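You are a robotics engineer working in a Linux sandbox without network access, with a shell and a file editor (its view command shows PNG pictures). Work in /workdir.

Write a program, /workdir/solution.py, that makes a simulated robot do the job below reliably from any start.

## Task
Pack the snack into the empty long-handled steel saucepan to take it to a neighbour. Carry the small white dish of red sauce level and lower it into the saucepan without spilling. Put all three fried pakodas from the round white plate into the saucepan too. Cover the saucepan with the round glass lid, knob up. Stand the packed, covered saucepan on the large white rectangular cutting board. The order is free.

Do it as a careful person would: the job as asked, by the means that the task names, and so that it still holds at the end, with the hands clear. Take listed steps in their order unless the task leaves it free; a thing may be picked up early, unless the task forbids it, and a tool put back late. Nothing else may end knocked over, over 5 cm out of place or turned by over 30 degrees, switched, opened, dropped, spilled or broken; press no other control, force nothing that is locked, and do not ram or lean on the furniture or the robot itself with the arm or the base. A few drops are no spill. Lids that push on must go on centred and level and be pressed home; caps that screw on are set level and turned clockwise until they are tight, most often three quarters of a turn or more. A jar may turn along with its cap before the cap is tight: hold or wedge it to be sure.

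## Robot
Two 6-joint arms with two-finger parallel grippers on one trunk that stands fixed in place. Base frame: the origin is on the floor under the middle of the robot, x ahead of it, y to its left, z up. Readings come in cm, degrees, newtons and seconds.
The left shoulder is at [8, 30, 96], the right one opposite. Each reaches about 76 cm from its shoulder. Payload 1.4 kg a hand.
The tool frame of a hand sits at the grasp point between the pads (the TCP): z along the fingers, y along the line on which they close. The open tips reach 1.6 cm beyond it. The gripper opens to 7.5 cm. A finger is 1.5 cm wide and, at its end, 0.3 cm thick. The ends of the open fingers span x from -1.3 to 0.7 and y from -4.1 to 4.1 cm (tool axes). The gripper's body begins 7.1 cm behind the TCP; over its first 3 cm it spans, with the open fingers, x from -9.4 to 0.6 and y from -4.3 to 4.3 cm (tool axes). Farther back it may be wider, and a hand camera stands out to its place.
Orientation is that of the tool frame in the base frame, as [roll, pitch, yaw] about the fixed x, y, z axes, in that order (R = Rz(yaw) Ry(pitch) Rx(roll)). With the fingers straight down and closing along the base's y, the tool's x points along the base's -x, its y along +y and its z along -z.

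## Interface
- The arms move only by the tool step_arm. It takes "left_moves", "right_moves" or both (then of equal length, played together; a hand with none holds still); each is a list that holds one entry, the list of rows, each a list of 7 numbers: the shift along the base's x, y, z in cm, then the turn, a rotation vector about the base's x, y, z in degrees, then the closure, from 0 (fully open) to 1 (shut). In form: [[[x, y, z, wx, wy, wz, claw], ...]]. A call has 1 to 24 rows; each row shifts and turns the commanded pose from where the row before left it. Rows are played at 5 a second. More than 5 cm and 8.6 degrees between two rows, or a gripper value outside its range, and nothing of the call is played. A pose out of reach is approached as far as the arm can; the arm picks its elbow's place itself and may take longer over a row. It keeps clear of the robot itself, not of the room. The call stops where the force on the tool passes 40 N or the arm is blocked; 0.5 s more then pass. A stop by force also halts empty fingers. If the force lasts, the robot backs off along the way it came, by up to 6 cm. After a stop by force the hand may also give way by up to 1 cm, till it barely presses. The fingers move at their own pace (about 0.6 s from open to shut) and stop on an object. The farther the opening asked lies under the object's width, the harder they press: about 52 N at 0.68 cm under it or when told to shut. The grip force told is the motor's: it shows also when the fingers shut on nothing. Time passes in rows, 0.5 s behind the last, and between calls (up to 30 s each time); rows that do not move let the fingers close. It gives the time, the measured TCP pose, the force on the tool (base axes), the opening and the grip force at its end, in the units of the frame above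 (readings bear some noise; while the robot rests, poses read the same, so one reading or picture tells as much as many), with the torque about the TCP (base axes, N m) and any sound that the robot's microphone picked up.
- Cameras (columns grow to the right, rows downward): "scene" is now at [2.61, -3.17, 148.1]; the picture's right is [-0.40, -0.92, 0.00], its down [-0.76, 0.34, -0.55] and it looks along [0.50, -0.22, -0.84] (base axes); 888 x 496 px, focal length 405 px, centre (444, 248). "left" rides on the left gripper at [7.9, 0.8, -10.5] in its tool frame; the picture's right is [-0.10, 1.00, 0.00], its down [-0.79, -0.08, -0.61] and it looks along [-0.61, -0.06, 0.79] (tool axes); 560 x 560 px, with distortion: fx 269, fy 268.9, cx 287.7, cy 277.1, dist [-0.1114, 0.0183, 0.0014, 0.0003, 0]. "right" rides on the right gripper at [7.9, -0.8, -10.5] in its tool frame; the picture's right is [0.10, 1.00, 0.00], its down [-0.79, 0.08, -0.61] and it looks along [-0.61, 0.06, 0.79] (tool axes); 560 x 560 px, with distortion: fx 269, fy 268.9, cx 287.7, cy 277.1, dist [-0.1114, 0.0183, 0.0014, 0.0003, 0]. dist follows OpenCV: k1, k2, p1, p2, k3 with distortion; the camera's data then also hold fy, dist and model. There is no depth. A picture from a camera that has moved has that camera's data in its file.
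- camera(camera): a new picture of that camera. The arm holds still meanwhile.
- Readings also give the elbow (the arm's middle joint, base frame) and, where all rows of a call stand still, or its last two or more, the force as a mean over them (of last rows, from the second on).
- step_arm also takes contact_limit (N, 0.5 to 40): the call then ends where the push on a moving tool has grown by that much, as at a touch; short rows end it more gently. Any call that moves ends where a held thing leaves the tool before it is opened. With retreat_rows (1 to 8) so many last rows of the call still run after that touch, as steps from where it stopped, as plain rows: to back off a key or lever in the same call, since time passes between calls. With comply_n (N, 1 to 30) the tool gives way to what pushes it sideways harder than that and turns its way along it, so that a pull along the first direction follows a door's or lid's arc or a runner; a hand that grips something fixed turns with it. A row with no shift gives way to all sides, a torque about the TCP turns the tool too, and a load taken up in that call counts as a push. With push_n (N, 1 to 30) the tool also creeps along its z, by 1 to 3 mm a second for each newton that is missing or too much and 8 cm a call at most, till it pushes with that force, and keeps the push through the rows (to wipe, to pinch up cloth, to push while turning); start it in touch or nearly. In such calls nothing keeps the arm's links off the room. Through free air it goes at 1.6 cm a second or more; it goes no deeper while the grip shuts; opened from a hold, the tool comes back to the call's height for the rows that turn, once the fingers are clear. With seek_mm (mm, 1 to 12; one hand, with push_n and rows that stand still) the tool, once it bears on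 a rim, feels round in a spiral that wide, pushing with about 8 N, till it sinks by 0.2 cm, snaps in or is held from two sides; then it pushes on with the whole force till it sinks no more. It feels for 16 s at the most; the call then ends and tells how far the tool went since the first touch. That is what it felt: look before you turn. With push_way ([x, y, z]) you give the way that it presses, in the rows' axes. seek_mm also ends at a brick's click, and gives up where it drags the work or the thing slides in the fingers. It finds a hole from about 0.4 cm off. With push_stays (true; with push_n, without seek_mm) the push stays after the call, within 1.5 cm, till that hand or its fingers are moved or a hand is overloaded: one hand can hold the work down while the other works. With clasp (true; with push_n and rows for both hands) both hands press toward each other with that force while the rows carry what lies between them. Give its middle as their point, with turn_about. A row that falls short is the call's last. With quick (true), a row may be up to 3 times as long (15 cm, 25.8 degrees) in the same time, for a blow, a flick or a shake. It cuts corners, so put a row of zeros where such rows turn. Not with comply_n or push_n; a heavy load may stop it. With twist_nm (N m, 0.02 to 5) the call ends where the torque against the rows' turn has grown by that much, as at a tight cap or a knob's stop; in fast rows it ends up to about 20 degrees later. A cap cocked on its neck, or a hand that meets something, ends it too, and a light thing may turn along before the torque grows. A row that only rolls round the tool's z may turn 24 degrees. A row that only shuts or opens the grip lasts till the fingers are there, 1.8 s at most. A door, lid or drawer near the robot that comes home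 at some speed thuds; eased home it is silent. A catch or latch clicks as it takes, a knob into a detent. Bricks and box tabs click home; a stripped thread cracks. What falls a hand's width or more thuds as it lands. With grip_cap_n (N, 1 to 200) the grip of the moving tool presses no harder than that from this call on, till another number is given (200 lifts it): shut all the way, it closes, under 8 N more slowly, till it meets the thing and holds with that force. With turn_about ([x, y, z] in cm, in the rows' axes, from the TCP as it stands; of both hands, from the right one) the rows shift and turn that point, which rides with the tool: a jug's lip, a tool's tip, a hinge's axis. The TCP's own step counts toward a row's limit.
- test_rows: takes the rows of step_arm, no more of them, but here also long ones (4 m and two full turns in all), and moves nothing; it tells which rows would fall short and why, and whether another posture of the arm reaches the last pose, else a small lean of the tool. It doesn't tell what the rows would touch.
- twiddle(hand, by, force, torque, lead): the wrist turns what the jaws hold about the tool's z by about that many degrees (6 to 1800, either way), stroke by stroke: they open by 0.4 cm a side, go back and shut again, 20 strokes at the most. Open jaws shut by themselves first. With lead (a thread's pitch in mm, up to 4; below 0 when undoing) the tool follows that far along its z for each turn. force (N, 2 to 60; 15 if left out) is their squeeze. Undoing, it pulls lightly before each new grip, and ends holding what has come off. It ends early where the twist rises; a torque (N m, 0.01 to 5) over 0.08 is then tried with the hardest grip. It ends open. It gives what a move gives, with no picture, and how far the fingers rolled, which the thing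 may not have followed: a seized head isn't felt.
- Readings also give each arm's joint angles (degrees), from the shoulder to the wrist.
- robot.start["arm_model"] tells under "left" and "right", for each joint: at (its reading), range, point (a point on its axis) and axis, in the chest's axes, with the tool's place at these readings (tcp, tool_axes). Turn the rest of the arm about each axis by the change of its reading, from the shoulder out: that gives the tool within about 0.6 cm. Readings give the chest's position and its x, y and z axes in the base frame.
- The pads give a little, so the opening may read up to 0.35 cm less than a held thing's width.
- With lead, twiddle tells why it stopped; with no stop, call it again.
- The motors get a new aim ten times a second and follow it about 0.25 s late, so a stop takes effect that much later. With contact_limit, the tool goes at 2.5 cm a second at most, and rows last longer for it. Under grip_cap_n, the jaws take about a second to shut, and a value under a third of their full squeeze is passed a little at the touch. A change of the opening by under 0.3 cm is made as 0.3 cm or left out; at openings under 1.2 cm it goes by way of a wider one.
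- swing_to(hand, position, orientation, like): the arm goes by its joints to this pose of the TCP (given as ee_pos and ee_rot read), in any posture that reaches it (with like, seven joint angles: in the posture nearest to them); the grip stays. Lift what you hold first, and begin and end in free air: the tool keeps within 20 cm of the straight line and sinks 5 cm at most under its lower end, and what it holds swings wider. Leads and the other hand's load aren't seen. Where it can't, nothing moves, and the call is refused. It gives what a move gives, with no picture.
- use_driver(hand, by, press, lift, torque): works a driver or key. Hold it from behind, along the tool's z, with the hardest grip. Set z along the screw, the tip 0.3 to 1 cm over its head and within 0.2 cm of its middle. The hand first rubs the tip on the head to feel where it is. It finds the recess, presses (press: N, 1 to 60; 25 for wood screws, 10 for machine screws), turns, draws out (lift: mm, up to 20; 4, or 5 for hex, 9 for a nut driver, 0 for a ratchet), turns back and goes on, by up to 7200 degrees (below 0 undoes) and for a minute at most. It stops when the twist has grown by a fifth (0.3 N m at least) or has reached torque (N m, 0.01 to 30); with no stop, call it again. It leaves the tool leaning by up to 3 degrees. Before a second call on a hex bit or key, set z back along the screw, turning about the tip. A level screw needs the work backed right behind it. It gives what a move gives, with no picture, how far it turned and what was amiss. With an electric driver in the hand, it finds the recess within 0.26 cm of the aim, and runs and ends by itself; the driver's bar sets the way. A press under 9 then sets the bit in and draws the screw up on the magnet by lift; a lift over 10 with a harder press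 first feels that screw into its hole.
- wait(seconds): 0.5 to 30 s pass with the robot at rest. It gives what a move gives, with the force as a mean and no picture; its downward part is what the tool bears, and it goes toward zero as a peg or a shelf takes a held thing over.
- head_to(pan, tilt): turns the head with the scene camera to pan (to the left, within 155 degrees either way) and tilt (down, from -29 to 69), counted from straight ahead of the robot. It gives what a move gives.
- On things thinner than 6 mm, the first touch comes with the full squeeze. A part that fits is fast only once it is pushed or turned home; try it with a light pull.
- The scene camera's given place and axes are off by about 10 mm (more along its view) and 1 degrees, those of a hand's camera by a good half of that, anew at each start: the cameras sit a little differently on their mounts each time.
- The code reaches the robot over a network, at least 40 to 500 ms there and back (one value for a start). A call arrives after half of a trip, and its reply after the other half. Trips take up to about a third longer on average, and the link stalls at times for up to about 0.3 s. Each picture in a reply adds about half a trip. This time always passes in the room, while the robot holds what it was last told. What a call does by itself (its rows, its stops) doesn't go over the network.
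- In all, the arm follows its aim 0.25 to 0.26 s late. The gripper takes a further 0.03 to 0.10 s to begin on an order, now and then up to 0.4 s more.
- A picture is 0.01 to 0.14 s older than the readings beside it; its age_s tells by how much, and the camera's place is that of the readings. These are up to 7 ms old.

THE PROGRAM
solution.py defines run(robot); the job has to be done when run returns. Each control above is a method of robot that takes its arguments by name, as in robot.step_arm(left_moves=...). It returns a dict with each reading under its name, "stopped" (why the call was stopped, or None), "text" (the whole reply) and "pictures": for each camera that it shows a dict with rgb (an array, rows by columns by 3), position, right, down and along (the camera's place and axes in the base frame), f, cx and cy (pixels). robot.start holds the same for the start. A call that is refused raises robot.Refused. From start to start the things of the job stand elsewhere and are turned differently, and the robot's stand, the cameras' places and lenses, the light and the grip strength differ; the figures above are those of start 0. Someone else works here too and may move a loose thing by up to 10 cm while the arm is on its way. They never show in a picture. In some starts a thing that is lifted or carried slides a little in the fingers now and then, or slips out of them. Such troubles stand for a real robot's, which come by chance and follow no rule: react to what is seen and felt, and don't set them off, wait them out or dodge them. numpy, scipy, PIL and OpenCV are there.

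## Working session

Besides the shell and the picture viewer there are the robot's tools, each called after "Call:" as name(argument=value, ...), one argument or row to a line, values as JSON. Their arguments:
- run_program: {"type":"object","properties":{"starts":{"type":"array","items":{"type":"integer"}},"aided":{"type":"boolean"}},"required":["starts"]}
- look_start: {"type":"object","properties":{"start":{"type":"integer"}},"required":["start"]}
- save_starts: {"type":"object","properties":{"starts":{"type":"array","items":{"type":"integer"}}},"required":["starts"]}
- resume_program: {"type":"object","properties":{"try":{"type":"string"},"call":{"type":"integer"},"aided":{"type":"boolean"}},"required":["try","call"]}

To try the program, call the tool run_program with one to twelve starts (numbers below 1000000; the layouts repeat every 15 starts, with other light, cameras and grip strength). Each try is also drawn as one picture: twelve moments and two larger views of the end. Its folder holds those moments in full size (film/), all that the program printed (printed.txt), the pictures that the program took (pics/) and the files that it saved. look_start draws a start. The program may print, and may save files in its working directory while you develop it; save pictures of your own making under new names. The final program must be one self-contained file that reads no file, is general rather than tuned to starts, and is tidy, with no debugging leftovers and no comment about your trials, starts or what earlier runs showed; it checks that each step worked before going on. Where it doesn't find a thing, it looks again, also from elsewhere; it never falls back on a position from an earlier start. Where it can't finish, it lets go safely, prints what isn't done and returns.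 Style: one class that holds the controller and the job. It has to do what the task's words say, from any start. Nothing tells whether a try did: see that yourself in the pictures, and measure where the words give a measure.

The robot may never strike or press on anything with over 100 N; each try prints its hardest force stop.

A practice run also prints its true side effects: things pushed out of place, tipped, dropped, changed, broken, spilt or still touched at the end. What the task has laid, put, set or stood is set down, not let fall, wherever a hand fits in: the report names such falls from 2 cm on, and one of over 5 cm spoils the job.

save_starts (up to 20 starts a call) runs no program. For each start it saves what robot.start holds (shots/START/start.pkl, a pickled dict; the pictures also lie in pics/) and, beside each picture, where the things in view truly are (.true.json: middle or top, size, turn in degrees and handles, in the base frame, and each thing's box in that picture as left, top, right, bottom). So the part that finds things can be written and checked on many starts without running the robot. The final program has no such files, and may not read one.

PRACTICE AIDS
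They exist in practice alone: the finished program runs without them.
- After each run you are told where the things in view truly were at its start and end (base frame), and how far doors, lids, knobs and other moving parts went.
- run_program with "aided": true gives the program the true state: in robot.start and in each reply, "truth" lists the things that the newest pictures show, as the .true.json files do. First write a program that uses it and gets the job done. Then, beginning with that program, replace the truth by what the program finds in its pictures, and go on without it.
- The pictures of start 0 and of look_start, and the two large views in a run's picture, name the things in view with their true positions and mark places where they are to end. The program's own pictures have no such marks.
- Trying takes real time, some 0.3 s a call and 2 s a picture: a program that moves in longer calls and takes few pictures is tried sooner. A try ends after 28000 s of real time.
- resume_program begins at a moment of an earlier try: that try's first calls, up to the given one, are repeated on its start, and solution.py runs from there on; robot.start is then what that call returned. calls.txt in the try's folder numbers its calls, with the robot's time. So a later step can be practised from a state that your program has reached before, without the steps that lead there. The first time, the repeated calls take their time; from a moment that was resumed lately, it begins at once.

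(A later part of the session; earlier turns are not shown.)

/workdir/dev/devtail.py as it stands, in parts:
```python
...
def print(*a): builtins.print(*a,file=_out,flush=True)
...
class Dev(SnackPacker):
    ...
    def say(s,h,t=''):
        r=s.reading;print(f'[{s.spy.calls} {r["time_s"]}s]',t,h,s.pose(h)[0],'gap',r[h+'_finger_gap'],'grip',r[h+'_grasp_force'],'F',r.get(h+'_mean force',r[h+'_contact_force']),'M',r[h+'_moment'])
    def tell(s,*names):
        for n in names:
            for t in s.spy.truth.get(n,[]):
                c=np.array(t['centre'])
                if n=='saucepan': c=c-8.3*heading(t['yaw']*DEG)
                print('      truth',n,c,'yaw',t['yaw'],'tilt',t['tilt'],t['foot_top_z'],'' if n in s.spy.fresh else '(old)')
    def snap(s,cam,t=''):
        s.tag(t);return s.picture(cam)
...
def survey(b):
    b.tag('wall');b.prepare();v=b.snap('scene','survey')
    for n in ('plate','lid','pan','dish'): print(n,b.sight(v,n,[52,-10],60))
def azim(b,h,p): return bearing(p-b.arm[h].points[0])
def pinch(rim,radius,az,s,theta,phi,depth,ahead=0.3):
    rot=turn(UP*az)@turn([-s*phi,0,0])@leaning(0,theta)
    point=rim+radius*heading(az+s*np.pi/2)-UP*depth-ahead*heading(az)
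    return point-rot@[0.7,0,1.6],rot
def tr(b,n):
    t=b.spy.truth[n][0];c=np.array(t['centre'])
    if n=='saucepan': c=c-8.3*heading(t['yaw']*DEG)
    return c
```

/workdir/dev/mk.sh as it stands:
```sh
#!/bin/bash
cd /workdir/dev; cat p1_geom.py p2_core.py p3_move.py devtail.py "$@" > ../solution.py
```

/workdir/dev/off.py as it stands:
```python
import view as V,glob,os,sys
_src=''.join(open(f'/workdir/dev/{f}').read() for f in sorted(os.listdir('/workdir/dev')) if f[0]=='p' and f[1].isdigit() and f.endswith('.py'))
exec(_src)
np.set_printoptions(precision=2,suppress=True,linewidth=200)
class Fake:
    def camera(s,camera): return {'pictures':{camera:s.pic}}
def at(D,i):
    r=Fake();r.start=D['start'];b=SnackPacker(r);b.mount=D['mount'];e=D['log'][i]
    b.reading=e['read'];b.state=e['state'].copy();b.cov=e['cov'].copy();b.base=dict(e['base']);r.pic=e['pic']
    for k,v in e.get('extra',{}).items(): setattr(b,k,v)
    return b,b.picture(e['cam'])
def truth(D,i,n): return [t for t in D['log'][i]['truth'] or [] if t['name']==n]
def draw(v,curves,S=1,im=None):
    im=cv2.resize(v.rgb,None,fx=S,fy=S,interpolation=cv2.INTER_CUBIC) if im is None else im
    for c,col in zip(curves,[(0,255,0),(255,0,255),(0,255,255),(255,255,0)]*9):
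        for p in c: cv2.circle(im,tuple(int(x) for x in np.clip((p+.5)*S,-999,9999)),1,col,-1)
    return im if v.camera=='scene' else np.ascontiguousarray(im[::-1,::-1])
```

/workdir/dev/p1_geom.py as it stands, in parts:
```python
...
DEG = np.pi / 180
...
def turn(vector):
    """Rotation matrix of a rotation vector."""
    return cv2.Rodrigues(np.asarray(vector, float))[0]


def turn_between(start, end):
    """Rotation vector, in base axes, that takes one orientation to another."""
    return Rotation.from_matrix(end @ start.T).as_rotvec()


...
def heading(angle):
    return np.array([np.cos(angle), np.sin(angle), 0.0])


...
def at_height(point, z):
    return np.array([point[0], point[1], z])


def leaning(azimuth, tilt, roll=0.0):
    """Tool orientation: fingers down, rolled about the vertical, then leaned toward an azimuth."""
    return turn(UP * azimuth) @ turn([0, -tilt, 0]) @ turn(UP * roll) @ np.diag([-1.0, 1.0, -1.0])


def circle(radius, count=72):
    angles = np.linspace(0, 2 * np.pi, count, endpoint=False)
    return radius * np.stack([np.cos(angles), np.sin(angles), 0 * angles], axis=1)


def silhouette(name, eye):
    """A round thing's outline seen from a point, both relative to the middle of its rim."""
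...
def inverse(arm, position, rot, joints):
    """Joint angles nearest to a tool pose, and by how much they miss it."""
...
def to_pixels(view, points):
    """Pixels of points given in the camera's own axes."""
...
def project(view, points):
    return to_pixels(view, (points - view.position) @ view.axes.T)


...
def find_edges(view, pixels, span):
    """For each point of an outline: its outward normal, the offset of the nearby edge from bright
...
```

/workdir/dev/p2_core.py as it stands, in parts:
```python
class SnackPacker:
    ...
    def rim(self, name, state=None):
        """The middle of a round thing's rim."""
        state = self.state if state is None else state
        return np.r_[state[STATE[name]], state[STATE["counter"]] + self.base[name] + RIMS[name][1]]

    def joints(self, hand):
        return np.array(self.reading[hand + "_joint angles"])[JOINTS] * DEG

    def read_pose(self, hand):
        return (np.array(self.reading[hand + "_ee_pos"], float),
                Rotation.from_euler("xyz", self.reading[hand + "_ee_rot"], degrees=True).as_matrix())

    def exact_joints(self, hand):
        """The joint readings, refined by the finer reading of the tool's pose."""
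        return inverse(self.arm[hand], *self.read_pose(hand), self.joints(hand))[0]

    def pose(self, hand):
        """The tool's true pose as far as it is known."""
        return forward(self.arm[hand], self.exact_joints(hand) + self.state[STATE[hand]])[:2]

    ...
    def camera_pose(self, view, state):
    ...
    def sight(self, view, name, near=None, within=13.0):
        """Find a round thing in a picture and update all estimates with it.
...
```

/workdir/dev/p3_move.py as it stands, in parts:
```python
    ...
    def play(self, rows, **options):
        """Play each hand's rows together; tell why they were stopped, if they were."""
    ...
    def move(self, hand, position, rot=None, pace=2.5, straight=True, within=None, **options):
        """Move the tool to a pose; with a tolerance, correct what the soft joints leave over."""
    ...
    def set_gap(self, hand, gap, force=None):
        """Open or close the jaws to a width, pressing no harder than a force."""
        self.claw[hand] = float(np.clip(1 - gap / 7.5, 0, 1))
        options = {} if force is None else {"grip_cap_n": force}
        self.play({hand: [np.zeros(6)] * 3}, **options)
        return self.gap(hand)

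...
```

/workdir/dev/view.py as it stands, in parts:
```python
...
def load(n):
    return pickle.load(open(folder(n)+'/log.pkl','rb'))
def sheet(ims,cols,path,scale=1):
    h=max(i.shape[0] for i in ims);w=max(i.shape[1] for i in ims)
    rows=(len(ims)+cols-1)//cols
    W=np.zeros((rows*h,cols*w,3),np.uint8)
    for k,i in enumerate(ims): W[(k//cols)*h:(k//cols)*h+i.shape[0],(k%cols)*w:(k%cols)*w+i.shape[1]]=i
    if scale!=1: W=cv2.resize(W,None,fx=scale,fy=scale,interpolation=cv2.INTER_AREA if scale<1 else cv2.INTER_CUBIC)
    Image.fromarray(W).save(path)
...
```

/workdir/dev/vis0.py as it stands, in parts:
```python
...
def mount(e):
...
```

View /workdir/pics/v.png

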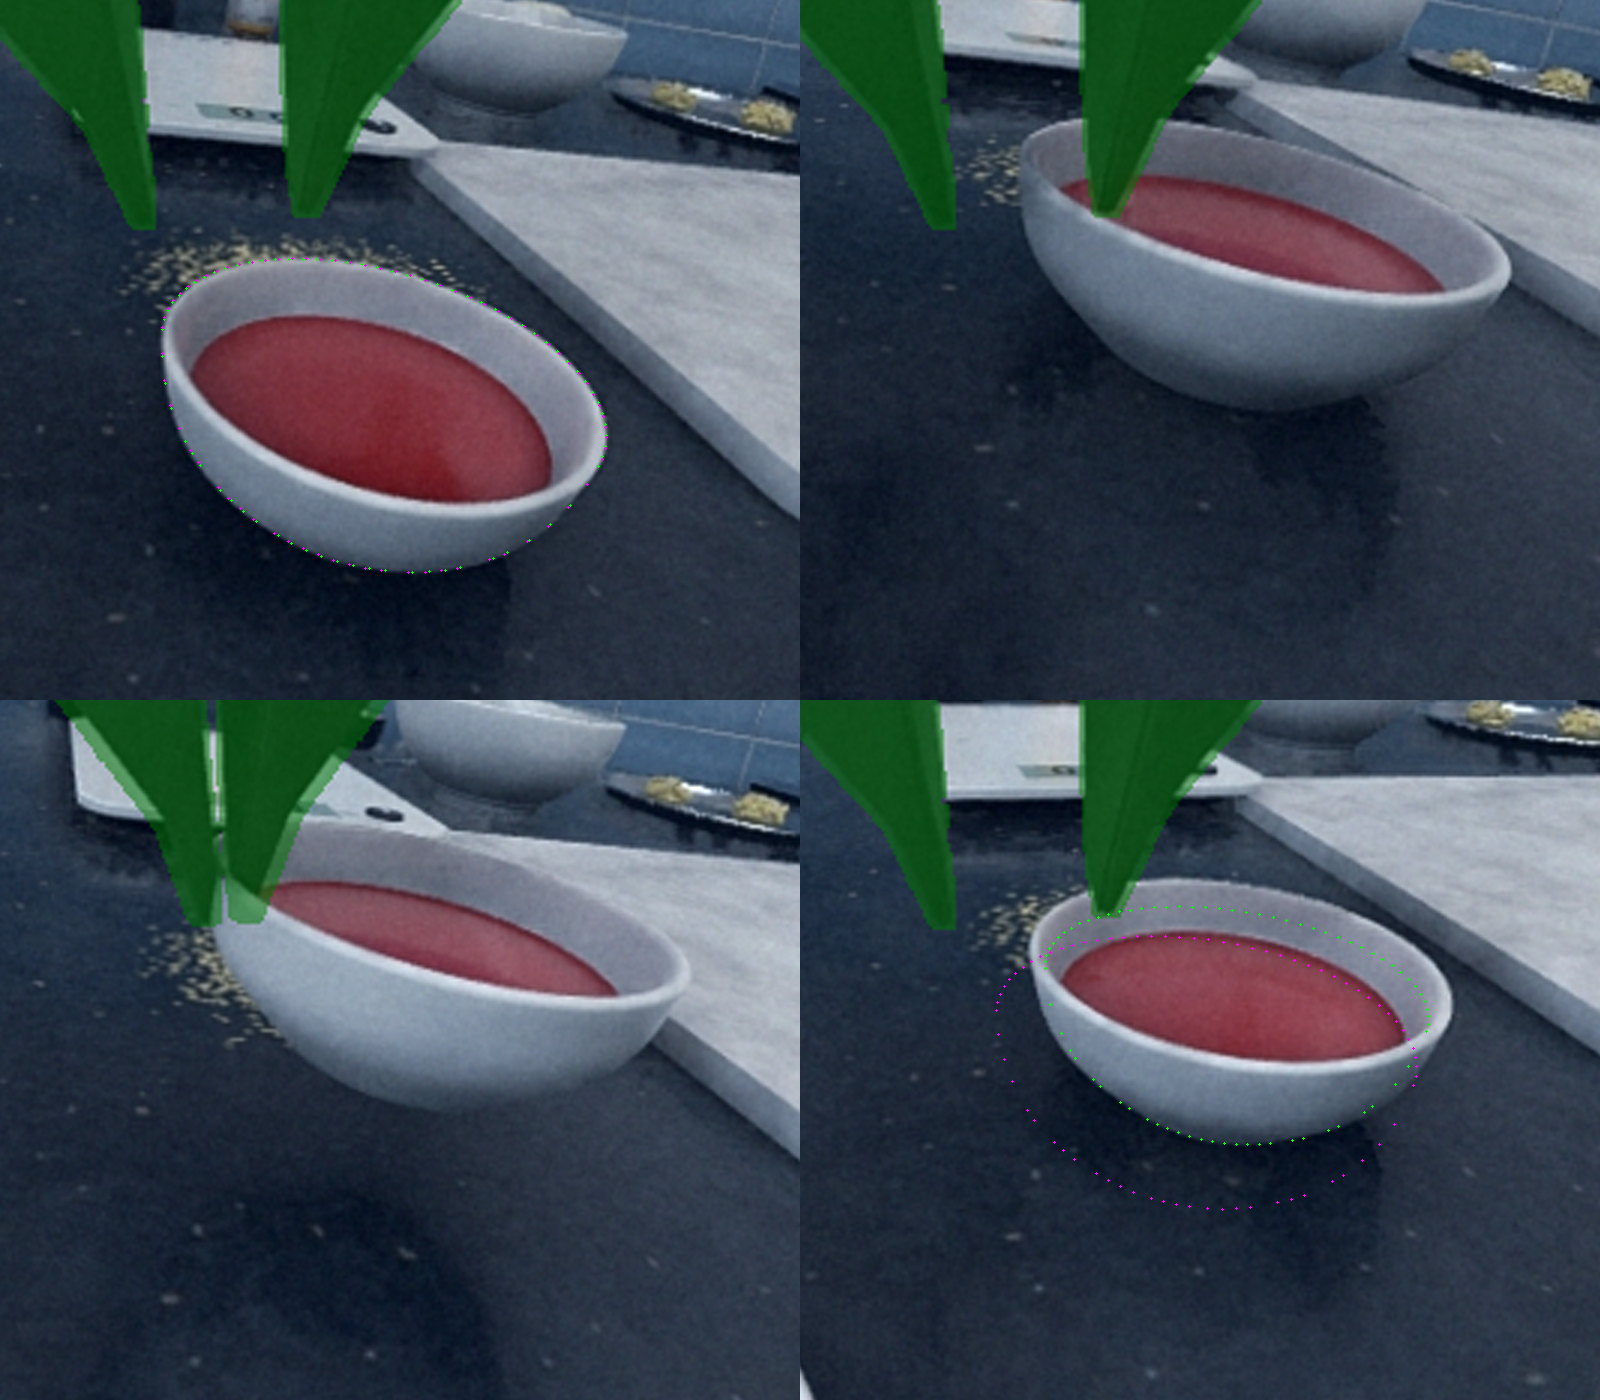

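```bash
cd /workdir/dev; cat > t1.py <<'EOF'
exec(open('off.py').read())
D=V.load(8);ims=[]
for i in (9,10,11,13):
    b,v=at(D,i);c=np.array(truth(D,i,'dip dish')[0]['centre']);c[2]=89.95
    print(b.pose('left')[0],v.position,b.reading['left_ee_rot'],b.reading['left_joint angles'],D['log'][i]['pic'].get('age_s'),v.given[0],b.state[:6]/DEG)
    curves=[project(v,c+silhouette('dish',v.position-c))]
    ims.append(draw(v,curves,3)[700:1400,600:1400])
V.sheet(ims,2,'/workdir/pics/v.png',.7)
EOF
python3 t1.py
```

```text
[ 54.17   6.68 102.15] [ 43.45  12.9  105.71] [-179.7, 35.0, 154.7] [25.8, 42.1, 0.0, 41.3, 61.6, 90.0, 0.4] 0.035 [ 43.25  12.78 106.14] [0. 0. 0. 0. 0. 0.]
[61.39  7.6  94.45] [49.27 10.49 97.77] [-163.0, 35.7, -175.0] [19.9, 55.8, 0.0, 34.5, 50.7, 88.2, 20.0] 0.049 [49.53 10.34 98.8 ] [ 0.4   1.84 -2.28  2.93  0.61 -1.02]
[61.62  8.   90.59] [49.49 10.98 93.8 ] [-162.1, 36.7, -176.1] [19.1, 52.1, 0.0, 50.6, 37.2, 86.6, 18.3] 0.03 [49.78 11.22 94.8 ] [ 0.74  2.37 -3.22  3.96  1.75  0.11]
[61.33  7.73 94.32] [49.16 10.17 97.81] [-170.7, 37.1, 179.7] [21.5, 62.4, 0.0, 20.8, 59.0, 93.7, 16.8] 0.039 [49.74 10.22 98.89] [ 0.74  2.37 -3.22  3.96  1.75  0.11]
```

View /workdir/pics/v.png

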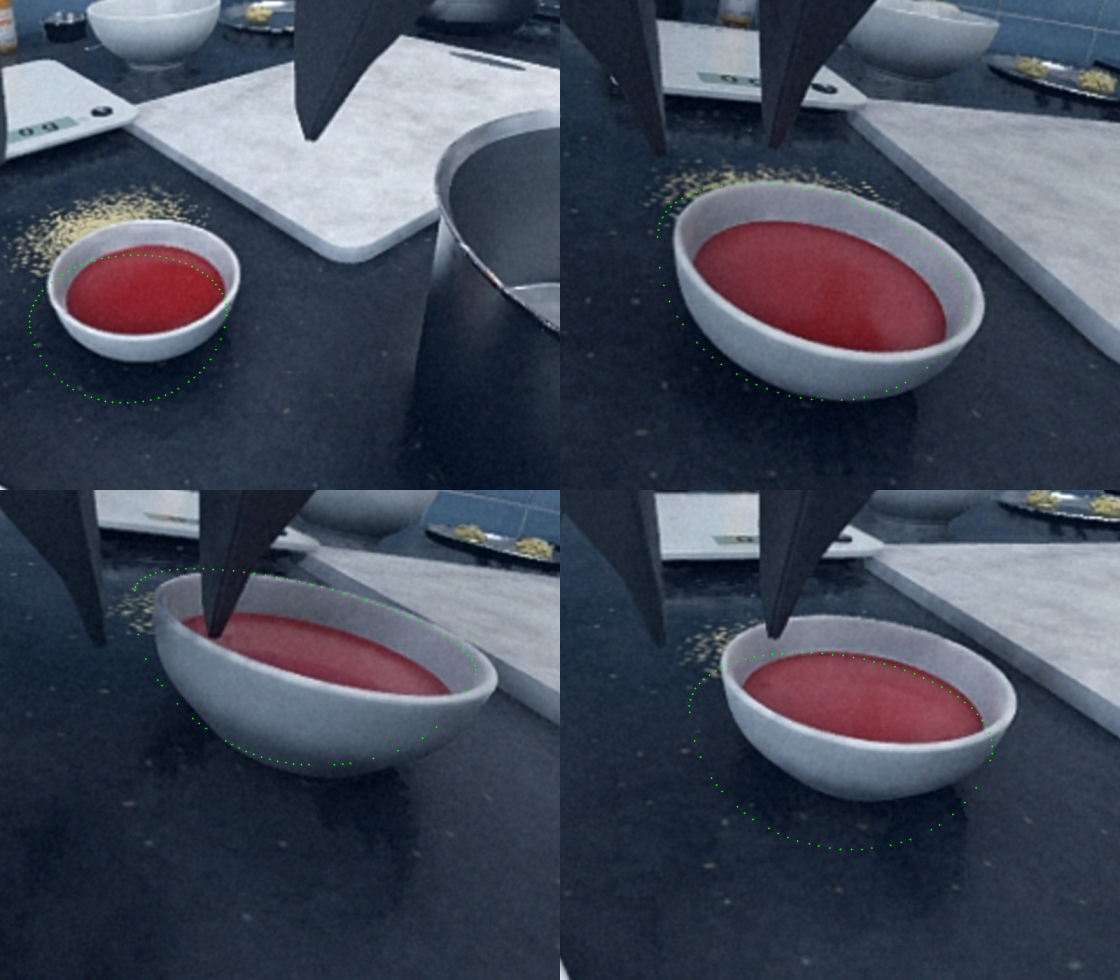

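```bash
cd /workdir/dev; cat > t1.py <<'EOF'
exec(open('off.py').read())
D=V.load(8);ims=[]
def rect(c,s,z):
    P=np.array([[-1,-1],[-1,1],[1,1],[1,-1],[-1,-1]])*np.array(s)/2+c
    return np.vstack([np.c_[np.linspace(a,b,40),np.full(40,z)] for a,b in zip(P,P[1:])])
for i in (10,11,12,13):
    b,v=at(D,i);c=np.array(truth(D,i,'dip dish')[0]['centre']);c[2]+=1.45
    curves=[project(v,c+silhouette('dish',v.position-c)),project(v,rect([72,-25.1],[26,38],88.1)),project(v,circle(10)+[51.5,21.3,88.9]),project(v,circle(1.5)+[89,25,111.5])]
    ims.append(draw(v,curves,2))
V.sheet(ims,2,'/workdir/pics/v.png',.8)
EOF
python3 t1.py; grep -n "" ../runs/008*/calls.txt | sed -n 30,42p | cut -c1-300
```

```text
30:30 45.5 s step_arm
31:31 46.8 s step_arm
32:32 49.5 s step_arm
33:33 51.5 s step_arm
34:34 51.7 s camera
35:35 54.5 s step_arm
36:36 56.0 s step_arm
37:37 58.7 s step_arm
38:38 59.9 s step_arm
39:39 62.0 s step_arm
40:40 62.2 s camera
```

View /workdir/pics/v.png

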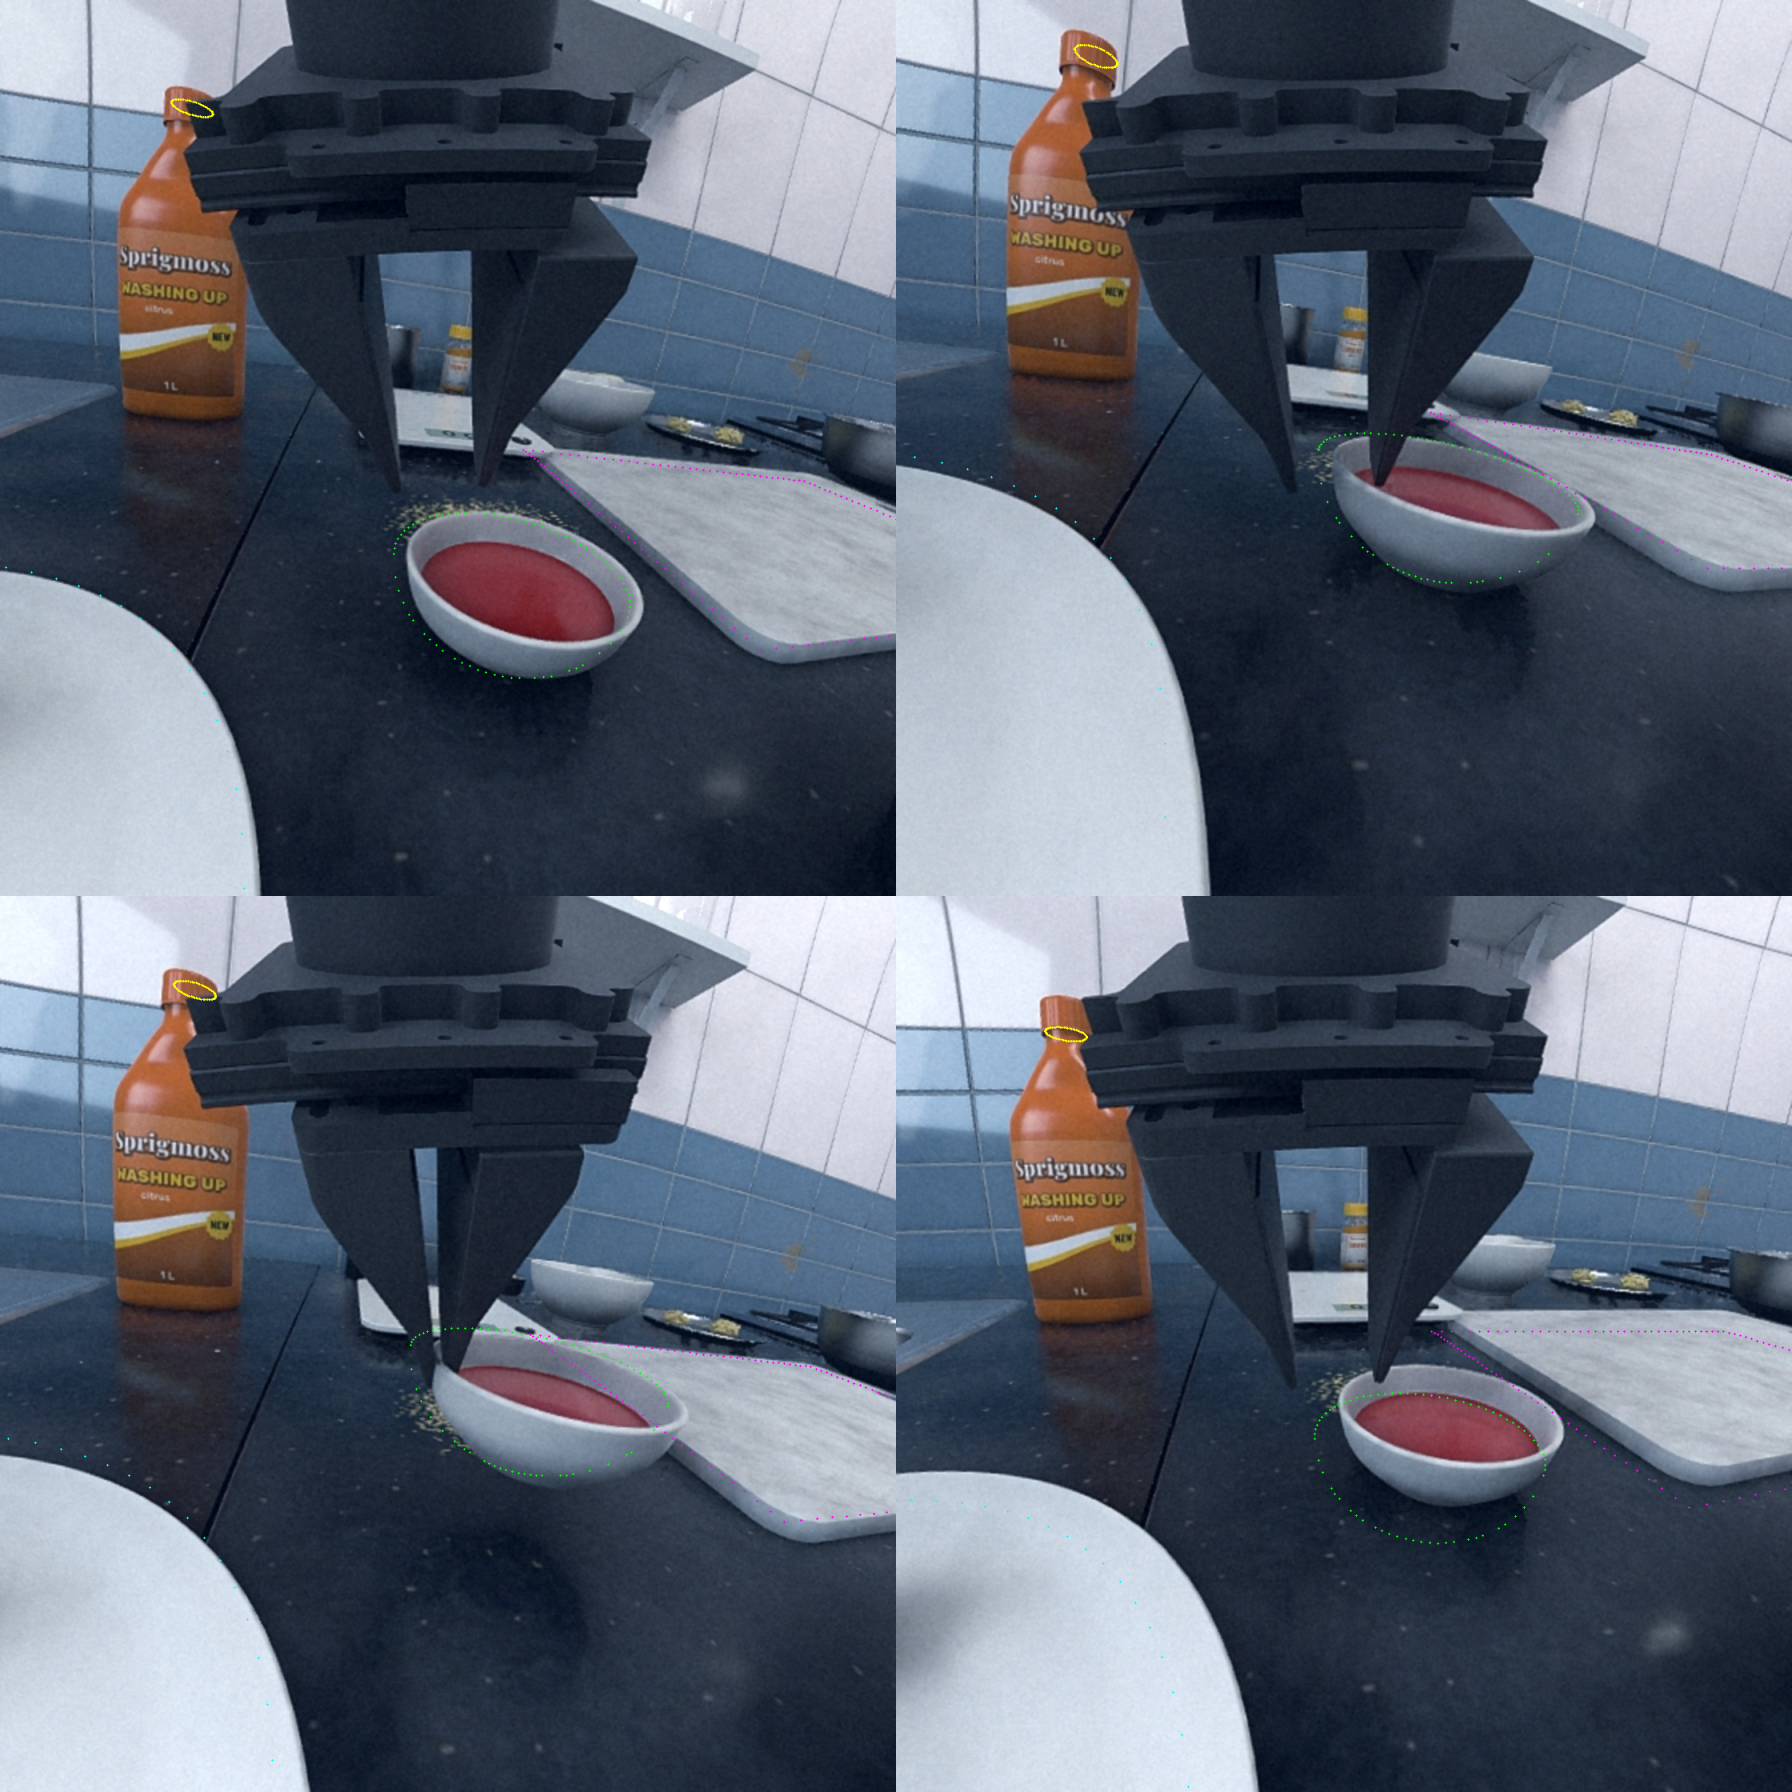

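```bash
cd /workdir/dev; cat > t1.py <<'EOF'
exec(open('off.py').read())
D=V.load(8);ims=[]
for i in (0,2,9,10,11,12,13):
    b,v=at(D,i);tcp,tool=b.read_pose('left');p,a=v.given
    print(i,(p-tcp)@tool,(a@tool)[2]*100,b.exact_joints('left')/DEG-b.joints('left')/DEG,D['log'][i]['pic'].get('age_s'),b.reading['time_s'])
print(b.reading['text'])
print(D['log'][13]['pic'].keys())
EOF
python3 t1.py; ls ../runs/008*/pics | tail -4; cat ../runs/008*/pics/$(ls ../runs/008*/pics | grep json | tail -2 | head -1) | head -c 900
```

```text
0 [  7.95   0.79 -10.52] [-60.98  -6.1   79.02] [ 0.02 -0.05 -0.02  0.09  0.06  0.02] 0.052 7.2
2 [  7.93   0.79 -10.49] [-60.85  -6.16  79.12] [ 0.08 -0.1   0.03 -0.02  0.23 -0.09] 0.046 9.7
9 [  7.93   0.79 -10.43] [-60.93  -5.95  79.07] [ 0.03 -0.13  0.23 -0.1   0.    0.03] 0.035 30.7
10 [  7.92   0.82 -10.46] [-60.89  -6.08  79.09] [ 0.07 -0.13  0.21 -0.1   0.11  0.06] 0.049 38.7
11 [  7.94   0.79 -10.45] [-60.95  -5.84  79.06] [-0.04 -0.16  0.14 -0.03 -0.11 -0.04] 0.03 43.8
12 [  7.94   0.8  -10.47] [-60.89  -5.93  79.1 ] [ 0.02 -0.07  0.15 -0.09  0.   -0.01] 0.028 51.5
13 [  7.91   0.79 -10.46] [-60.87  -5.95  79.12] [ 0.01 -0.49  0.89 -0.52  0.01  0.01] 0.039 62.0
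time_s: 62.0
left_ee_pos: [62.19, 7.68, 95.53]
left_ee_rot: [-170.7, 37.1, 179.7]
left_contact_force: [-6.8, 2.7, 0.1]
left_moment: [-0.06, 0.0, -0.04]
left_finger_gap: 2.5
left_grasp_force: 0.0
left_joint angles: [21.5, 62.4, 0.0, 20.8, 59.0, 93.7, 16.8]
left_elbow: [29.6, 20.69, 108.19]
right_ee_pos: [19.98, -53.92, 107.9]
right_ee_rot: [179.6, 25.6, 120.0]
right_contact_force: [0.1, 0.8, -1.1]
right_moment: [0.01, -0.04, 0.01]
right_finger_gap: 7.44
right_grasp_force: 0.1
right_joint angles: [-59.9, -9.0, 0.0, 90.8, 72.6, 89.7, 0.1]
right_elbow: [4.91, -28.2, 122.1]
left joints allow a turn about the tool's z of: [0.0, -100.0]
chest position: [0.03, 0.02, 96.0]
chest axes: [[1.0, 0.0, 0.0], [0.0, 1.0, 0.0], [0.0, 0.0, 1.0]]
head pan, tilt: [-7.9, 52.0]
dict_keys(['position', 'right', 'down', 'along', 'f', 'cx', 'cy', 'fy', 'dist', 'model', 'age_s', 'rgb'])
041_left.json
041_left.png
049_left.json
049_left.png
{"position": [49.83, 11.15, 97.6], "right": [0.1921, 0.9653, -0.1766], "down": [0.2642, 0.1224, 0.9567], "along": [0.9452, -0.2304, -0.2315], "f": 269.0, "cx": 287.7, "cy": 277.1, "fy": 268.9, "dist": [-0.1114, 0.0183, 0.0014, 0.0003, 0], "model": "radial", "age_s": 0.028}
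```

```bash
cd /workdir/dev; cat > t1.py <<'EOF'
exec(open('off.py').read())
D=V.load(8);ims=[]
def rect(c,s,z):
    P=np.array([[-1,-1],[1,-1],[1,1],[-1,1],[-1,-1]])*np.array(s)/2+c
    return np.vstack([np.c_[np.linspace(a,b,40)[3:-3],np.full(34,z)] for a,b in zip(P,P[1:])])
for i,x0 in ((9,[0,0,0,0,0,0]),(10,0),(11,0),(12,0),(13,0)):
    b,v=at(D,i);c=np.array(truth(D,i,'dip dish')[0]['centre']);c[2]+=1.45
    v.position,v.axes=b.camera_pose(v,D['log'][11]['state']*(np.arange(33)<27))
    B=rect([72,-25.1],[26,38],88.1);B[68:,2]=87.1
    shapes=[circle(9.96,144)+[51.5,21.3,88.9],B]+([c+silhouette('dish',v.position-c)] if i!=12 else [])
    x=np.zeros(6)
    def px(x,s): return to_pixels(v,(s-v.position-x[:3])@(v.axes@turn(x[3:]).T).T)
    for span in (25,20,12,8,5,3,3):
        obs=[]
        for s in shapes:
            p=px(x,s);n,o,cl,_=find_edges(v,p,span);obs.append((p+n*o[:,None],n,cl))
        f=least_squares(lambda x:np.r_[np.concatenate([(((px(x,s)-t)*n).sum(1))[cl] for s,(t,n,cl) in zip(shapes,obs)]),x/[1,1,1,.05,.05,.05]],x,loss='cauchy',f_scale=span/5);x=f.x
    m=b.mount['left'];axes=v.axes@turn(x[3:]).T;tool=axes.T@m.axes;tcp=v.position+x[:3]-tool@m.position
    rp,rr=b.read_pose('left')
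    print(i,b.joints('left')/DEG,'true-read',tcp-rp,turn_between(rr,tool)/DEG,'rms',np.median(np.abs(f.fun)).round(2),'dq',(inverse(b.arm['left'],tcp,tool,b.joints('left'))[0]-b.exact_joints('left'))/DEG)
    ims.append(draw(v,[px(x,s) for s in shapes],1))
V.sheet(ims,3,'/workdir/pics/v.png',1)
EOF
python3 t1.py; cat errfit.py | head -60
```

```text
9 [25.8 42.1 41.3 61.6 90.   0.4] true-read [-0.06  0.55 -0.85] [ 2.9   1.9  -0.34] rms 0.22 dq [ 0.    3.41 -5.16  4.7   1.3  -1.27]
10 [19.9 55.8 34.5 50.7 88.2 20. ] true-read [-0.34  0.29 -1.15] [ 2.74  2.49 -0.59] rms 0.28 dq [ 0.26  5.19 -8.9   7.01  1.17 -1.3 ]
11 [19.1 52.1 50.6 37.2 86.6 18.3] true-read [-0.15  0.25 -1.15] [ 2.73  2.72 -0.35] rms 0.43 dq [ 0.24  4.13 -6.75  6.12  1.25 -1.13]
12 [19.2 53.9 40.7 45.7 87.1 18.2] true-read [ 0.55  0.31 -2.16] [ 2.68 -0.23 -2.35] rms 0.45 dq [-0.07  2.33  0.06 -1.57  0.49 -3.52]
13 [21.5 62.4 20.8 59.  93.7 16.8] true-read [-1.25  0.96 -2.19] [ 3.08  4.01 -0.37] rms 0.28 dq [-0.09 -1.    5.08  0.69  0.87 -1.19]
import pickle
from kin import *
from scipy.optimize import least_squares
np.set_printoptions(precision=2,suppress=True,linewidth=200)
O=pickle.load(open('true_poses.pkl','rb'))
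for key in sorted({(o['run'],o['h']) for o in O}):
    S=[o for o in O if (o['run'],o['h'])==key and o['n']>100];h=key[1];a=Arm(S[0]['model'])
    def res(x,full):
        r=[]
        for o in S:
            q=np.radians(np.array(o['read'][h+'_joint angles'])[[0,1,3,4,5,6]])
            p0,R0=a.fk(q);p,R=a.fk(q+np.radians(x[:6]));p=p-p0+o['read'][h+'_ee_pos'];R=R@R0.T@rpy(o['read'][h+'_ee_rot'])
            if full: R=R@rv(np.radians(x[6:9]))
            r.append(np.r_[(p-o['p'])/.15,np.degrees(Rot.from_matrix(R@o['R'].T).as_rotvec())/.4])
        return np.r_[np.concatenate(r),x[:6]/3,x[6:]/3]
    for full in (0,1):
        s=least_squares(res,np.zeros(9),args=(full,),loss='soft_l1');r=s.fun[:-9].reshape(-1,6)*[.15,.15,.15,.4,.4,.4]
        r0=res(np.zeros(9),0)[:-9].reshape(-1,6)*[.15,.15,.15,.4,.4,.4]
        print(key,s.x,'rms',np.sqrt((r**2).mean(0)),'raw' if not full else '',np.sqrt((r0**2).mean(0)) if not full else '')
```

```bash
cd /workdir/dev; cat > e6.py <<'EOF'
def main(b):
    L,R='left','right';survey(b)
    h=L;c=b.rim('dish');az=-5*DEG
    rot=leaning(az,36*DEG);p=np.array([57,10,96.])
    b.move(h,p,rot,straight=False,pace=4,within=.3)
    def step(d,w=(0,0,0),n=2):
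        b.play({h:[np.r_[d,w]/n]*n+[np.zeros(6)]});b.snap(h,'');print(len(b.spy.log)-1,b.reading['time_s'],b.read_pose(h)[0],b.joints(h)/DEG,b.reading[h+'_contact_force'])
    step([0,0,0])
    for k in range(5): step([1.2,-.4,0])
    step([0,0,0],n=10)
    for k in range(4): step([-1.2,.4,0])
    step([0,0,0],[0,-6,0]);step([0,0,0],[0,6,0]);step([0,0,0],[0,0,-20],4);step([0,0,0],[0,0,20],4);step([0,0,-2]);step([0,0,2])
EOF
./mk.sh e6.py
cat >> off.py <<'EOF'
def rect(c,s,z):
    P=np.array([[-1,-1],[1,-1],[1,1],[-1,1],[-1,-1]])*np.array(s)/2+c
    return np.vstack([np.c_[np.linspace(a,b,40)[3:-3],np.full(34,z)] for a,b in zip(P,P[1:])])
def true_pose(b,v,T,spans=(25,20,12,8,5,3,3)):
    h=v.camera;c=np.array(T['dip dish'][:2]+[89.95])
    B=rect(T['plastic board'][:2],[26,38],88.1);B[68:,2]=87.1
    shapes=[circle(9.96,144)+(T['side plate'][:2]+[88.9]),B,c+silhouette('dish',v.position-c)]
    x=np.zeros(6)
    def px(x,s): return to_pixels(v,(s-v.position-x[:3])@(v.axes@turn(x[3:]).T).T)
    for span in spans:
        obs=[]
        for s in shapes:
            p=px(x,s);n,o,cl,_=find_edges(v,p,span);obs.append((p+n*o[:,None],n,cl))
        f=least_squares(lambda x:np.r_[np.concatenate([(((px(x,s)-t)*n).sum(1))[cl] for s,(t,n,cl) in zip(shapes,obs)]),x/[1,1,1,.05,.05,.05]],x,loss='cauchy',f_scale=span/5);x=f.x
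    m=b.mount[h];axes=v.axes@turn(x[3:]).T;tool=axes.T@m.axes;tcp=v.position+x[:3]-tool@m.position
    return tcp,tool,np.median(np.abs(f.fun)),[px(x,s) for s in shapes]
EOF
cat > t1.py <<'EOF'
exec(open('off.py').read())
D=V.load(9);ims=[];T={t['name']:t.get('centre') for t in D['start']['truth']}
for i in range(9,len(D['log'])):
    b,v=at(D,i);b.state[:6]=np.array([.2,4,-6.5,5.9,1.2,-1.2])*DEG
    v.position,v.axes=b.camera_pose(v,b.state)
    tcp,tool,rms,cur=true_pose(b,v,T);rp,rr=b.read_pose('left');mp,mr=b.pose('left')
    print(i,b.joints('left')/DEG,'true-read',tcp-rp,turn_between(rr,tool)/DEG,'true-model',tcp-mp,turn_between(mr,tool)/DEG,rms.round(2))
EOF
```

```text
(no output)
```

Call:
run_program(
  starts=[0],
  aided=true,
)

```text
start 0: the program ran to its end; ended at 58 s after 53 calls; force stops 0; side effects: none; picture: runs/009_start0/film.png
truly, at the start (base frame, cm): dip dish middle [62.0, 4.0, 88.5], turned -90.0 degrees; saucepan middle [37.2, -6.0, 91.9], turned 172.0 degrees; pakoda middle [49.0, 25.3, 88.9], turned -90.0 degrees; pakoda middle [49.0, 17.3, 88.8], turned -90.0 degrees; pakoda middle [55.5, 21.3, 88.9], turned -90.0 degrees; saucepan lid middle [45.6, -46.4, 89.9], turned -20.0 degrees; board top [72.0, -25.1, 88.1], turned -90.0 degrees; side plate middle [51.5, 21.3, 88.0], turned -90.0 degrees; top drawer middle [60.2, -17.0, 75.2], slid to 0.0 (shut 0.0, open 47.5); plastic board middle [72.0, -25.1, 87.5], turned -90.0 degrees; second drawer middle [60.2, -17.0, 61.4], slid to 0.0 (shut 0.0, open 47.5)
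truly, at the end (base frame, cm): dip dish middle [62.0, 4.0, 88.5], turned -90.0 degrees; saucepan middle [37.2, -6.0, 91.9], turned 172.0 degrees; pakoda middle [49.0, 25.3, 88.9], turned -90.0 degrees; pakoda middle [49.0, 17.3, 88.8], turned -90.0 degrees; pakoda middle [55.5, 21.3, 88.9], turned -90.0 degrees; saucepan lid middle [45.6, -46.4, 89.9], turned -20.0 degrees; board top [72.0, -25.1, 88.1], turned -90.0 degrees; side plate middle [51.5, 21.3, 88.0], turned -90.0 degrees; kitchen scale tare button middle [83.4, -4.4, 88.9], slid to -0.0 (shut 0.0, open 0.2); top drawer middle [60.2, -17.0, 75.2], slid to 0.0 (shut 0.0, open 47.5); bottle of washing-up liquid middle [89.0, 25.0, 99.4], turned -90.0 degrees; kitchen scale middle [92.0, 1.1, 87.9], turned -90.0 degrees; lid middle [89.0, 25.0, 110.9], turned -90.0 degrees; plastic board middle [72.0, -25.1, 87.5], turned -90.0 degrees; second drawer middle [60.2, -17.0, 61.4], slid to 0.0 (shut 0.0, open 47.5)
truly, parts that move: top drawer slides from 0 (shut) to 475 (open) mm: 0 at the start, 0 to 0 on the way, 0 at the end; second drawer slides from 0 (shut) to 475 (open) mm: 0 at the start, 0 to 0 on the way, 0 at the end; kitchen scale tare button slides from 0 (shut) to 2 (open) mm: -0 at the start, -0 to -0 on the way, -0 at the end
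```

```bash
cd /workdir/dev; cat ../runs/009*/out.txt; python3 t1.py
```

```text
plate [51.1  20.06 88.63]
lid [ 45.16 -47.37  87.76]
pan [44.9  -8.15 96.31]
dish [61.68  2.83 89.7 ]
9 31.5 [57.06 10.03 96.03] [ 23.4  41.7  56.4  47.2 100.7  15.2] [-5.6, 3.2, -1.6]
10 33.0 [58.3   9.51 96.15] [ 23.4  46.   48.9  50.3 100.7  15.2] [-6.9, 4.4, -2.3]
11 34.6 [59.54  9.05 96.21] [ 23.3  51.3  39.2  54.4 100.7  15.2] [-8.4, 4.5, -2.4]
12 36.1 [61.02  8.43 96.79] [ 23.3  61.8  18.3  63.8 100.7  15.2] [-4.6, 2.4, -0.1]
   ! 28 left hand out of reach, approached as far as the arm can: row 1 (row 1: the arm can't take that pose from this posture; short by 0.6 cm and 0.0 degrees)
13 37.2 [60.59  8.61 96.06] [ 23.3  61.8  19.2  64.4 100.7  15.2] [-8.1, 2.6, -1.9]
   ! 30 left hand out of reach, approached as far as the arm can: row 1 (row 1: the arm can't take that pose from this posture; short by 0.5 cm and 0.0 degrees)
14 38.4 [60.06  8.99 93.71] [ 23.2  65.2  16.6  67.5 100.7  15.2] [-6.0, 0.9, -1.5]
15 41.5 [60.68  8.64 93.82] [ 23.3  66.8  13.8  67.1 100.7  15.2] [0.7, 0.1, -3.1]
16 43.0 [59.38  9.07 93.86] [ 23.4  54.2  38.3  55.3 100.7  15.2] [-2.1, 1.0, -4.1]
17 44.6 [58.42  9.43 94.95] [ 23.4  48.2  47.1  51.3 100.7  15.2] [7.3, -3.3, 1.8]
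18 46.1 [57.15  9.86 94.72] [ 23.6  43.6  55.7  47.5 100.7  15.2] [7.3, -2.9, 1.4]
19 47.7 [55.96 10.23 94.76] [ 23.7  39.8  62.   44.9 100.8  15.3] [7.4, -1.8, 1.5]
20 49.2 [55.88 10.25 94.82] [ 24.5  33.8  74.3  32.8 103.1  14.9] [8.1, -2.7, 1.1]
21 50.7 [55.82 10.01 96.04] [ 24.1  37.6  63.7  43.5 101.3  15.4] [-6.1, 3.0, -2.1]
22 52.7 [55.89 10.09 94.96] [21.5 37.9 65.1 41.7 88.3 -2.7] [-0.7, -0.2, -0.5]
23 54.6 [56.08 10.18 95.99] [ 23.7  38.4  62.3  44.4 100.7  15. ] [-5.4, 2.5, -1.0]
24 56.1 [56.09 10.17 94.11] [ 23.7  38.6  66.2  40.5 100.7  15. ] [1.3, 0.0, 1.7]
25 57.7 [56.02 10.14 95.85] [ 23.7  38.4  62.5  44.3 100.7  15. ] [-3.4, 1.9, -1.4]
9 [ 23.4  41.7  56.4  47.2 100.7  15.2] true-read [-0.    0.53 -0.75] [ 2.6   2.76 -0.63] true-model [ 0.05  0.24 -0.06] [-0.36  0.09 -0.09] 0.18
10 [ 23.4  46.   48.9  50.3 100.7  15.2] true-read [-0.05  0.53 -0.77] [ 2.59  2.7  -0.57] true-model [0.16 0.18 0.04] [-0.37  0.03 -0.03] 0.18
11 [ 23.3  51.3  39.2  54.4 100.7  15.2] true-read [-0.16  0.49 -0.86] [ 2.63  2.61 -0.64] true-model [0.25 0.06 0.09] [-0.33 -0.07 -0.11] 0.18
12 [ 23.3  61.8  18.3  63.8 100.7  15.2] true-read [-0.71  2.54  1.85] [-0.62 21.41  0.58] true-model [0.12 1.93 3.06] [-3.44 18.7   1.63] 0.7
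13 [ 23.3  61.8  19.2  64.4 100.7  15.2] true-read [-0.99  0.83 -1.28] [ 2.52  2.6  -0.74] true-model [-0.16  0.22 -0.12] [-0.45 -0.08 -0.19] 0.18
14 [ 23.2  65.2  16.6  67.5 100.7  15.2] true-read [-0.52  0.48  0.27] [ 1.36  0.08 -0.89] true-model [ 0.42 -0.18  1.38] [-1.59 -2.6  -0.27] 0.17
15 [ 23.3  66.8  13.8  67.1 100.7  15.2] true-read [-0.82  0.69 -1.26] [ 2.53  2.94 -0.86] true-model [ 0.16  0.01 -0.09] [-0.44  0.22 -0.25] 0.19
16 [ 23.4  54.2  38.3  55.3 100.7  15.2] true-read [-0.14  0.52 -0.93] [ 2.6   2.99 -0.66] true-model [ 0.31  0.07 -0.01] [-0.35  0.3  -0.04] 0.18
17 [ 23.4  48.2  47.1  51.3 100.7  15.2] true-read [-0.08  0.54 -0.89] [ 2.6   2.88 -0.72] true-model [ 0.18  0.16 -0.07] [-0.36  0.2  -0.13] 0.2
18 [ 23.6  43.6  55.7  47.5 100.7  15.2] true-read [-0.03  0.53 -0.82] [ 2.64  2.94 -0.65] true-model [ 0.05  0.23 -0.12] [-0.32  0.27 -0.06] 0.19
19 [ 23.7  39.8  62.   44.9 100.8  15.3] true-read [-0.02  0.56 -0.79] [ 2.64  2.82 -0.58] true-model [-0.05  0.31 -0.18] [-0.33  0.16  0.01] 0.22
20 [ 24.5  33.8  74.3  32.8 103.1  14.9] true-read [ 0.02  0.52 -0.89] [ 2.64  2.99 -0.38] true-model [-0.29  0.39 -0.3 ] [-0.4   0.33  0.04] 0.21
21 [ 24.1  37.6  63.7  43.5 101.3  15.4] true-read [-0.07  0.27 -0.73] [ 2.72  2.72 -0.78] true-model [-0.16  0.04 -0.13] [-0.29  0.08 -0.26] 0.21
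22 [21.5 37.9 65.1 41.7 88.3 -2.7] true-read [ 0.29 -0.49 -1.84] [ 4.37 -0.9  -0.21] true-model [ 0.15 -0.71 -1.19] [ 1.58 -3.44  0.21] 0.5
23 [ 23.7  38.4  62.3  44.4 100.7  15. ] true-read [ 0.01  0.56 -0.74] [ 2.62  2.69 -0.55] true-model [-0.05  0.31 -0.12] [-0.36  0.03 -0.01] 0.18
24 [ 23.7  38.6  66.2  40.5 100.7  15. ] true-read [-0.01  0.56 -0.74] [ 2.58  2.89 -0.53] true-model [-0.13  0.35 -0.12] [-0.4   0.23  0.02] 0.22
25 [ 23.7  38.4  62.5  44.3 100.7  15. ] true-read [-0.01  0.56 -0.75] [ 2.59  2.79 -0.66] true-model [-0.06  0.32 -0.14] [-0.4   0.13 -0.12] 0.2
```

```bash
cd /workdir/dev
cat > e7.py <<'EOF'
def main(b):
    L,R='left','right';survey(b)
    h=R;c=b.rim('pan');az=azim(b,h,c)
    b.move(h,c+[0,0,10]-6*heading(az),leaning(az,35*DEG),straight=False,pace=4)
    print(b.sight(b.snap(h,'pan far'),'pan'));b.tell('saucepan')
    for th,phi,d in ((50,10,3),(60,5,2.5),(25,10,3.5)):
        c=b.rim('pan');az=azim(b,h,c)-10*DEG
        p,rot=pinch(c,8.1,az,-1,th*DEG,phi*DEG,d,0)
        b.set_gap(h,4.5,60)
        b.move(h,p+[0,0,d+3],rot,within=.3)
        c=b.sight(b.snap(h,'pan near'),'pan');print('---',th,phi,d,'seen',c);b.tell('saucepan')
        if c is None: c=b.rim('pan')
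        p,rot=pinch(c,8.1,az,-1,th*DEG,phi*DEG,d,0)
        b.move(h,p,rot,pace=1,within=.2);b.say(h,'at')
        b.set_gap(h,0);b.set_gap(h,0);b.say(h,'shut');b.tell('saucepan')
        p,r2=b.pose(h)
        b.move(h,p+[0,0,3],rot,pace=.6,within=.4);b.snap(h,f'up {th} {phi} {d}');b.say(h,'up');b.tell('saucepan');print('rot err',turn_between(rot,b.pose(h)[1])/DEG)
        b.move(h,p,rot,pace=.6,within=.4);b.say(h,'down');b.set_gap(h,4.5);b.move(h,p+[0,0,d+3],rot,pace=1)
    b.snap('scene');b.tell('saucepan');pan=tr(b,'saucepan')
    # lid
    b.set_gap(h,6.5);c=b.rim('lid');az=azim(b,h,c)
    b.move(h,at_height(c,102)-6*heading(az),leaning(az,35*DEG),straight=False,pace=4)
    c=b.sight(b.snap(h,'lid far'),'lid');print(c);b.tell('saucepan lid')
    rot=leaning(az,55*DEG);b.move(h,at_height(c,96)-7*heading(az),rot,within=.4)
    c2=b.sight(b.snap(h,'lid near'),'lid');print(c2);c=c if c2 is None else c2
    p=c+[0,0,4.0];b.move(h,p,rot,pace=1,within=.2);b.snap(h,'lid at');b.set_gap(h,0);b.say(h,'lid');b.tell('saucepan lid')
    p,_=b.pose(h)
    b.move(h,p+[0,0,13],rot,within=.4);b.snap(h,'lid up');b.say(h,'lid up');b.tell('saucepan lid')
    az=azim(b,h,pan);rot=leaning(az,55*DEG)
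    b.move(h,at_height(pan,p[2]+12),rot,within=.3);b.snap(h,'lid over');b.snap('scene','lid over');b.tell('saucepan lid','saucepan')
    for dz in (10.5,9.5,8.8,8.2):
        b.move(h,at_height(pan,p[2]+dz),rot,pace=.5);b.say(h,f'lid {dz}');b.tell('saucepan lid')
    b.set_gap(h,6.5);b.snap(h,'lid on');b.tell('saucepan lid','saucepan')
    b.move(h,at_height(pan,p[2]+15)-4*heading(az),rot);b.snap('scene','lid on');b.snap(h,'lid on')
    # handle
    b.set_gap(h,4.5)
    for th,zt,r in ((20,-2.0,13.5),(20,-.5,12.5)):
        c=tr(b,'saucepan');hd=b.spy.truth['saucepan'][0]['yaw']*DEG
        rot=leaning(hd-np.pi,th*DEG);p=at_height(c+r*heading(hd),95.5)-rot@[-1.5,0,zt]
        b.move(h,at_height(p,103),rot,within=.3);b.snap(h,'handle');b.move(h,p,rot,within=.3);b.set_gap(h,0);b.say(h,'handle');b.tell('saucepan')
        b.move(h,p+[0,0,3],rot,pace=.6,within=.4);b.snap(h,'handle up');b.snap('scene','up');b.say(h,'up');b.tell('saucepan','saucepan lid');print('rot err',turn_between(rot,b.pose(h)[1])/DEG)
        b.robot.wait(seconds=5);b.tell('saucepan')
        b.move(h,p,rot,pace=.6,within=.4);b.set_gap(h,4.5);b.move(h,at_height(p,103),rot)
EOF
./mk.sh e7.py
```

```text
(no output)
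```

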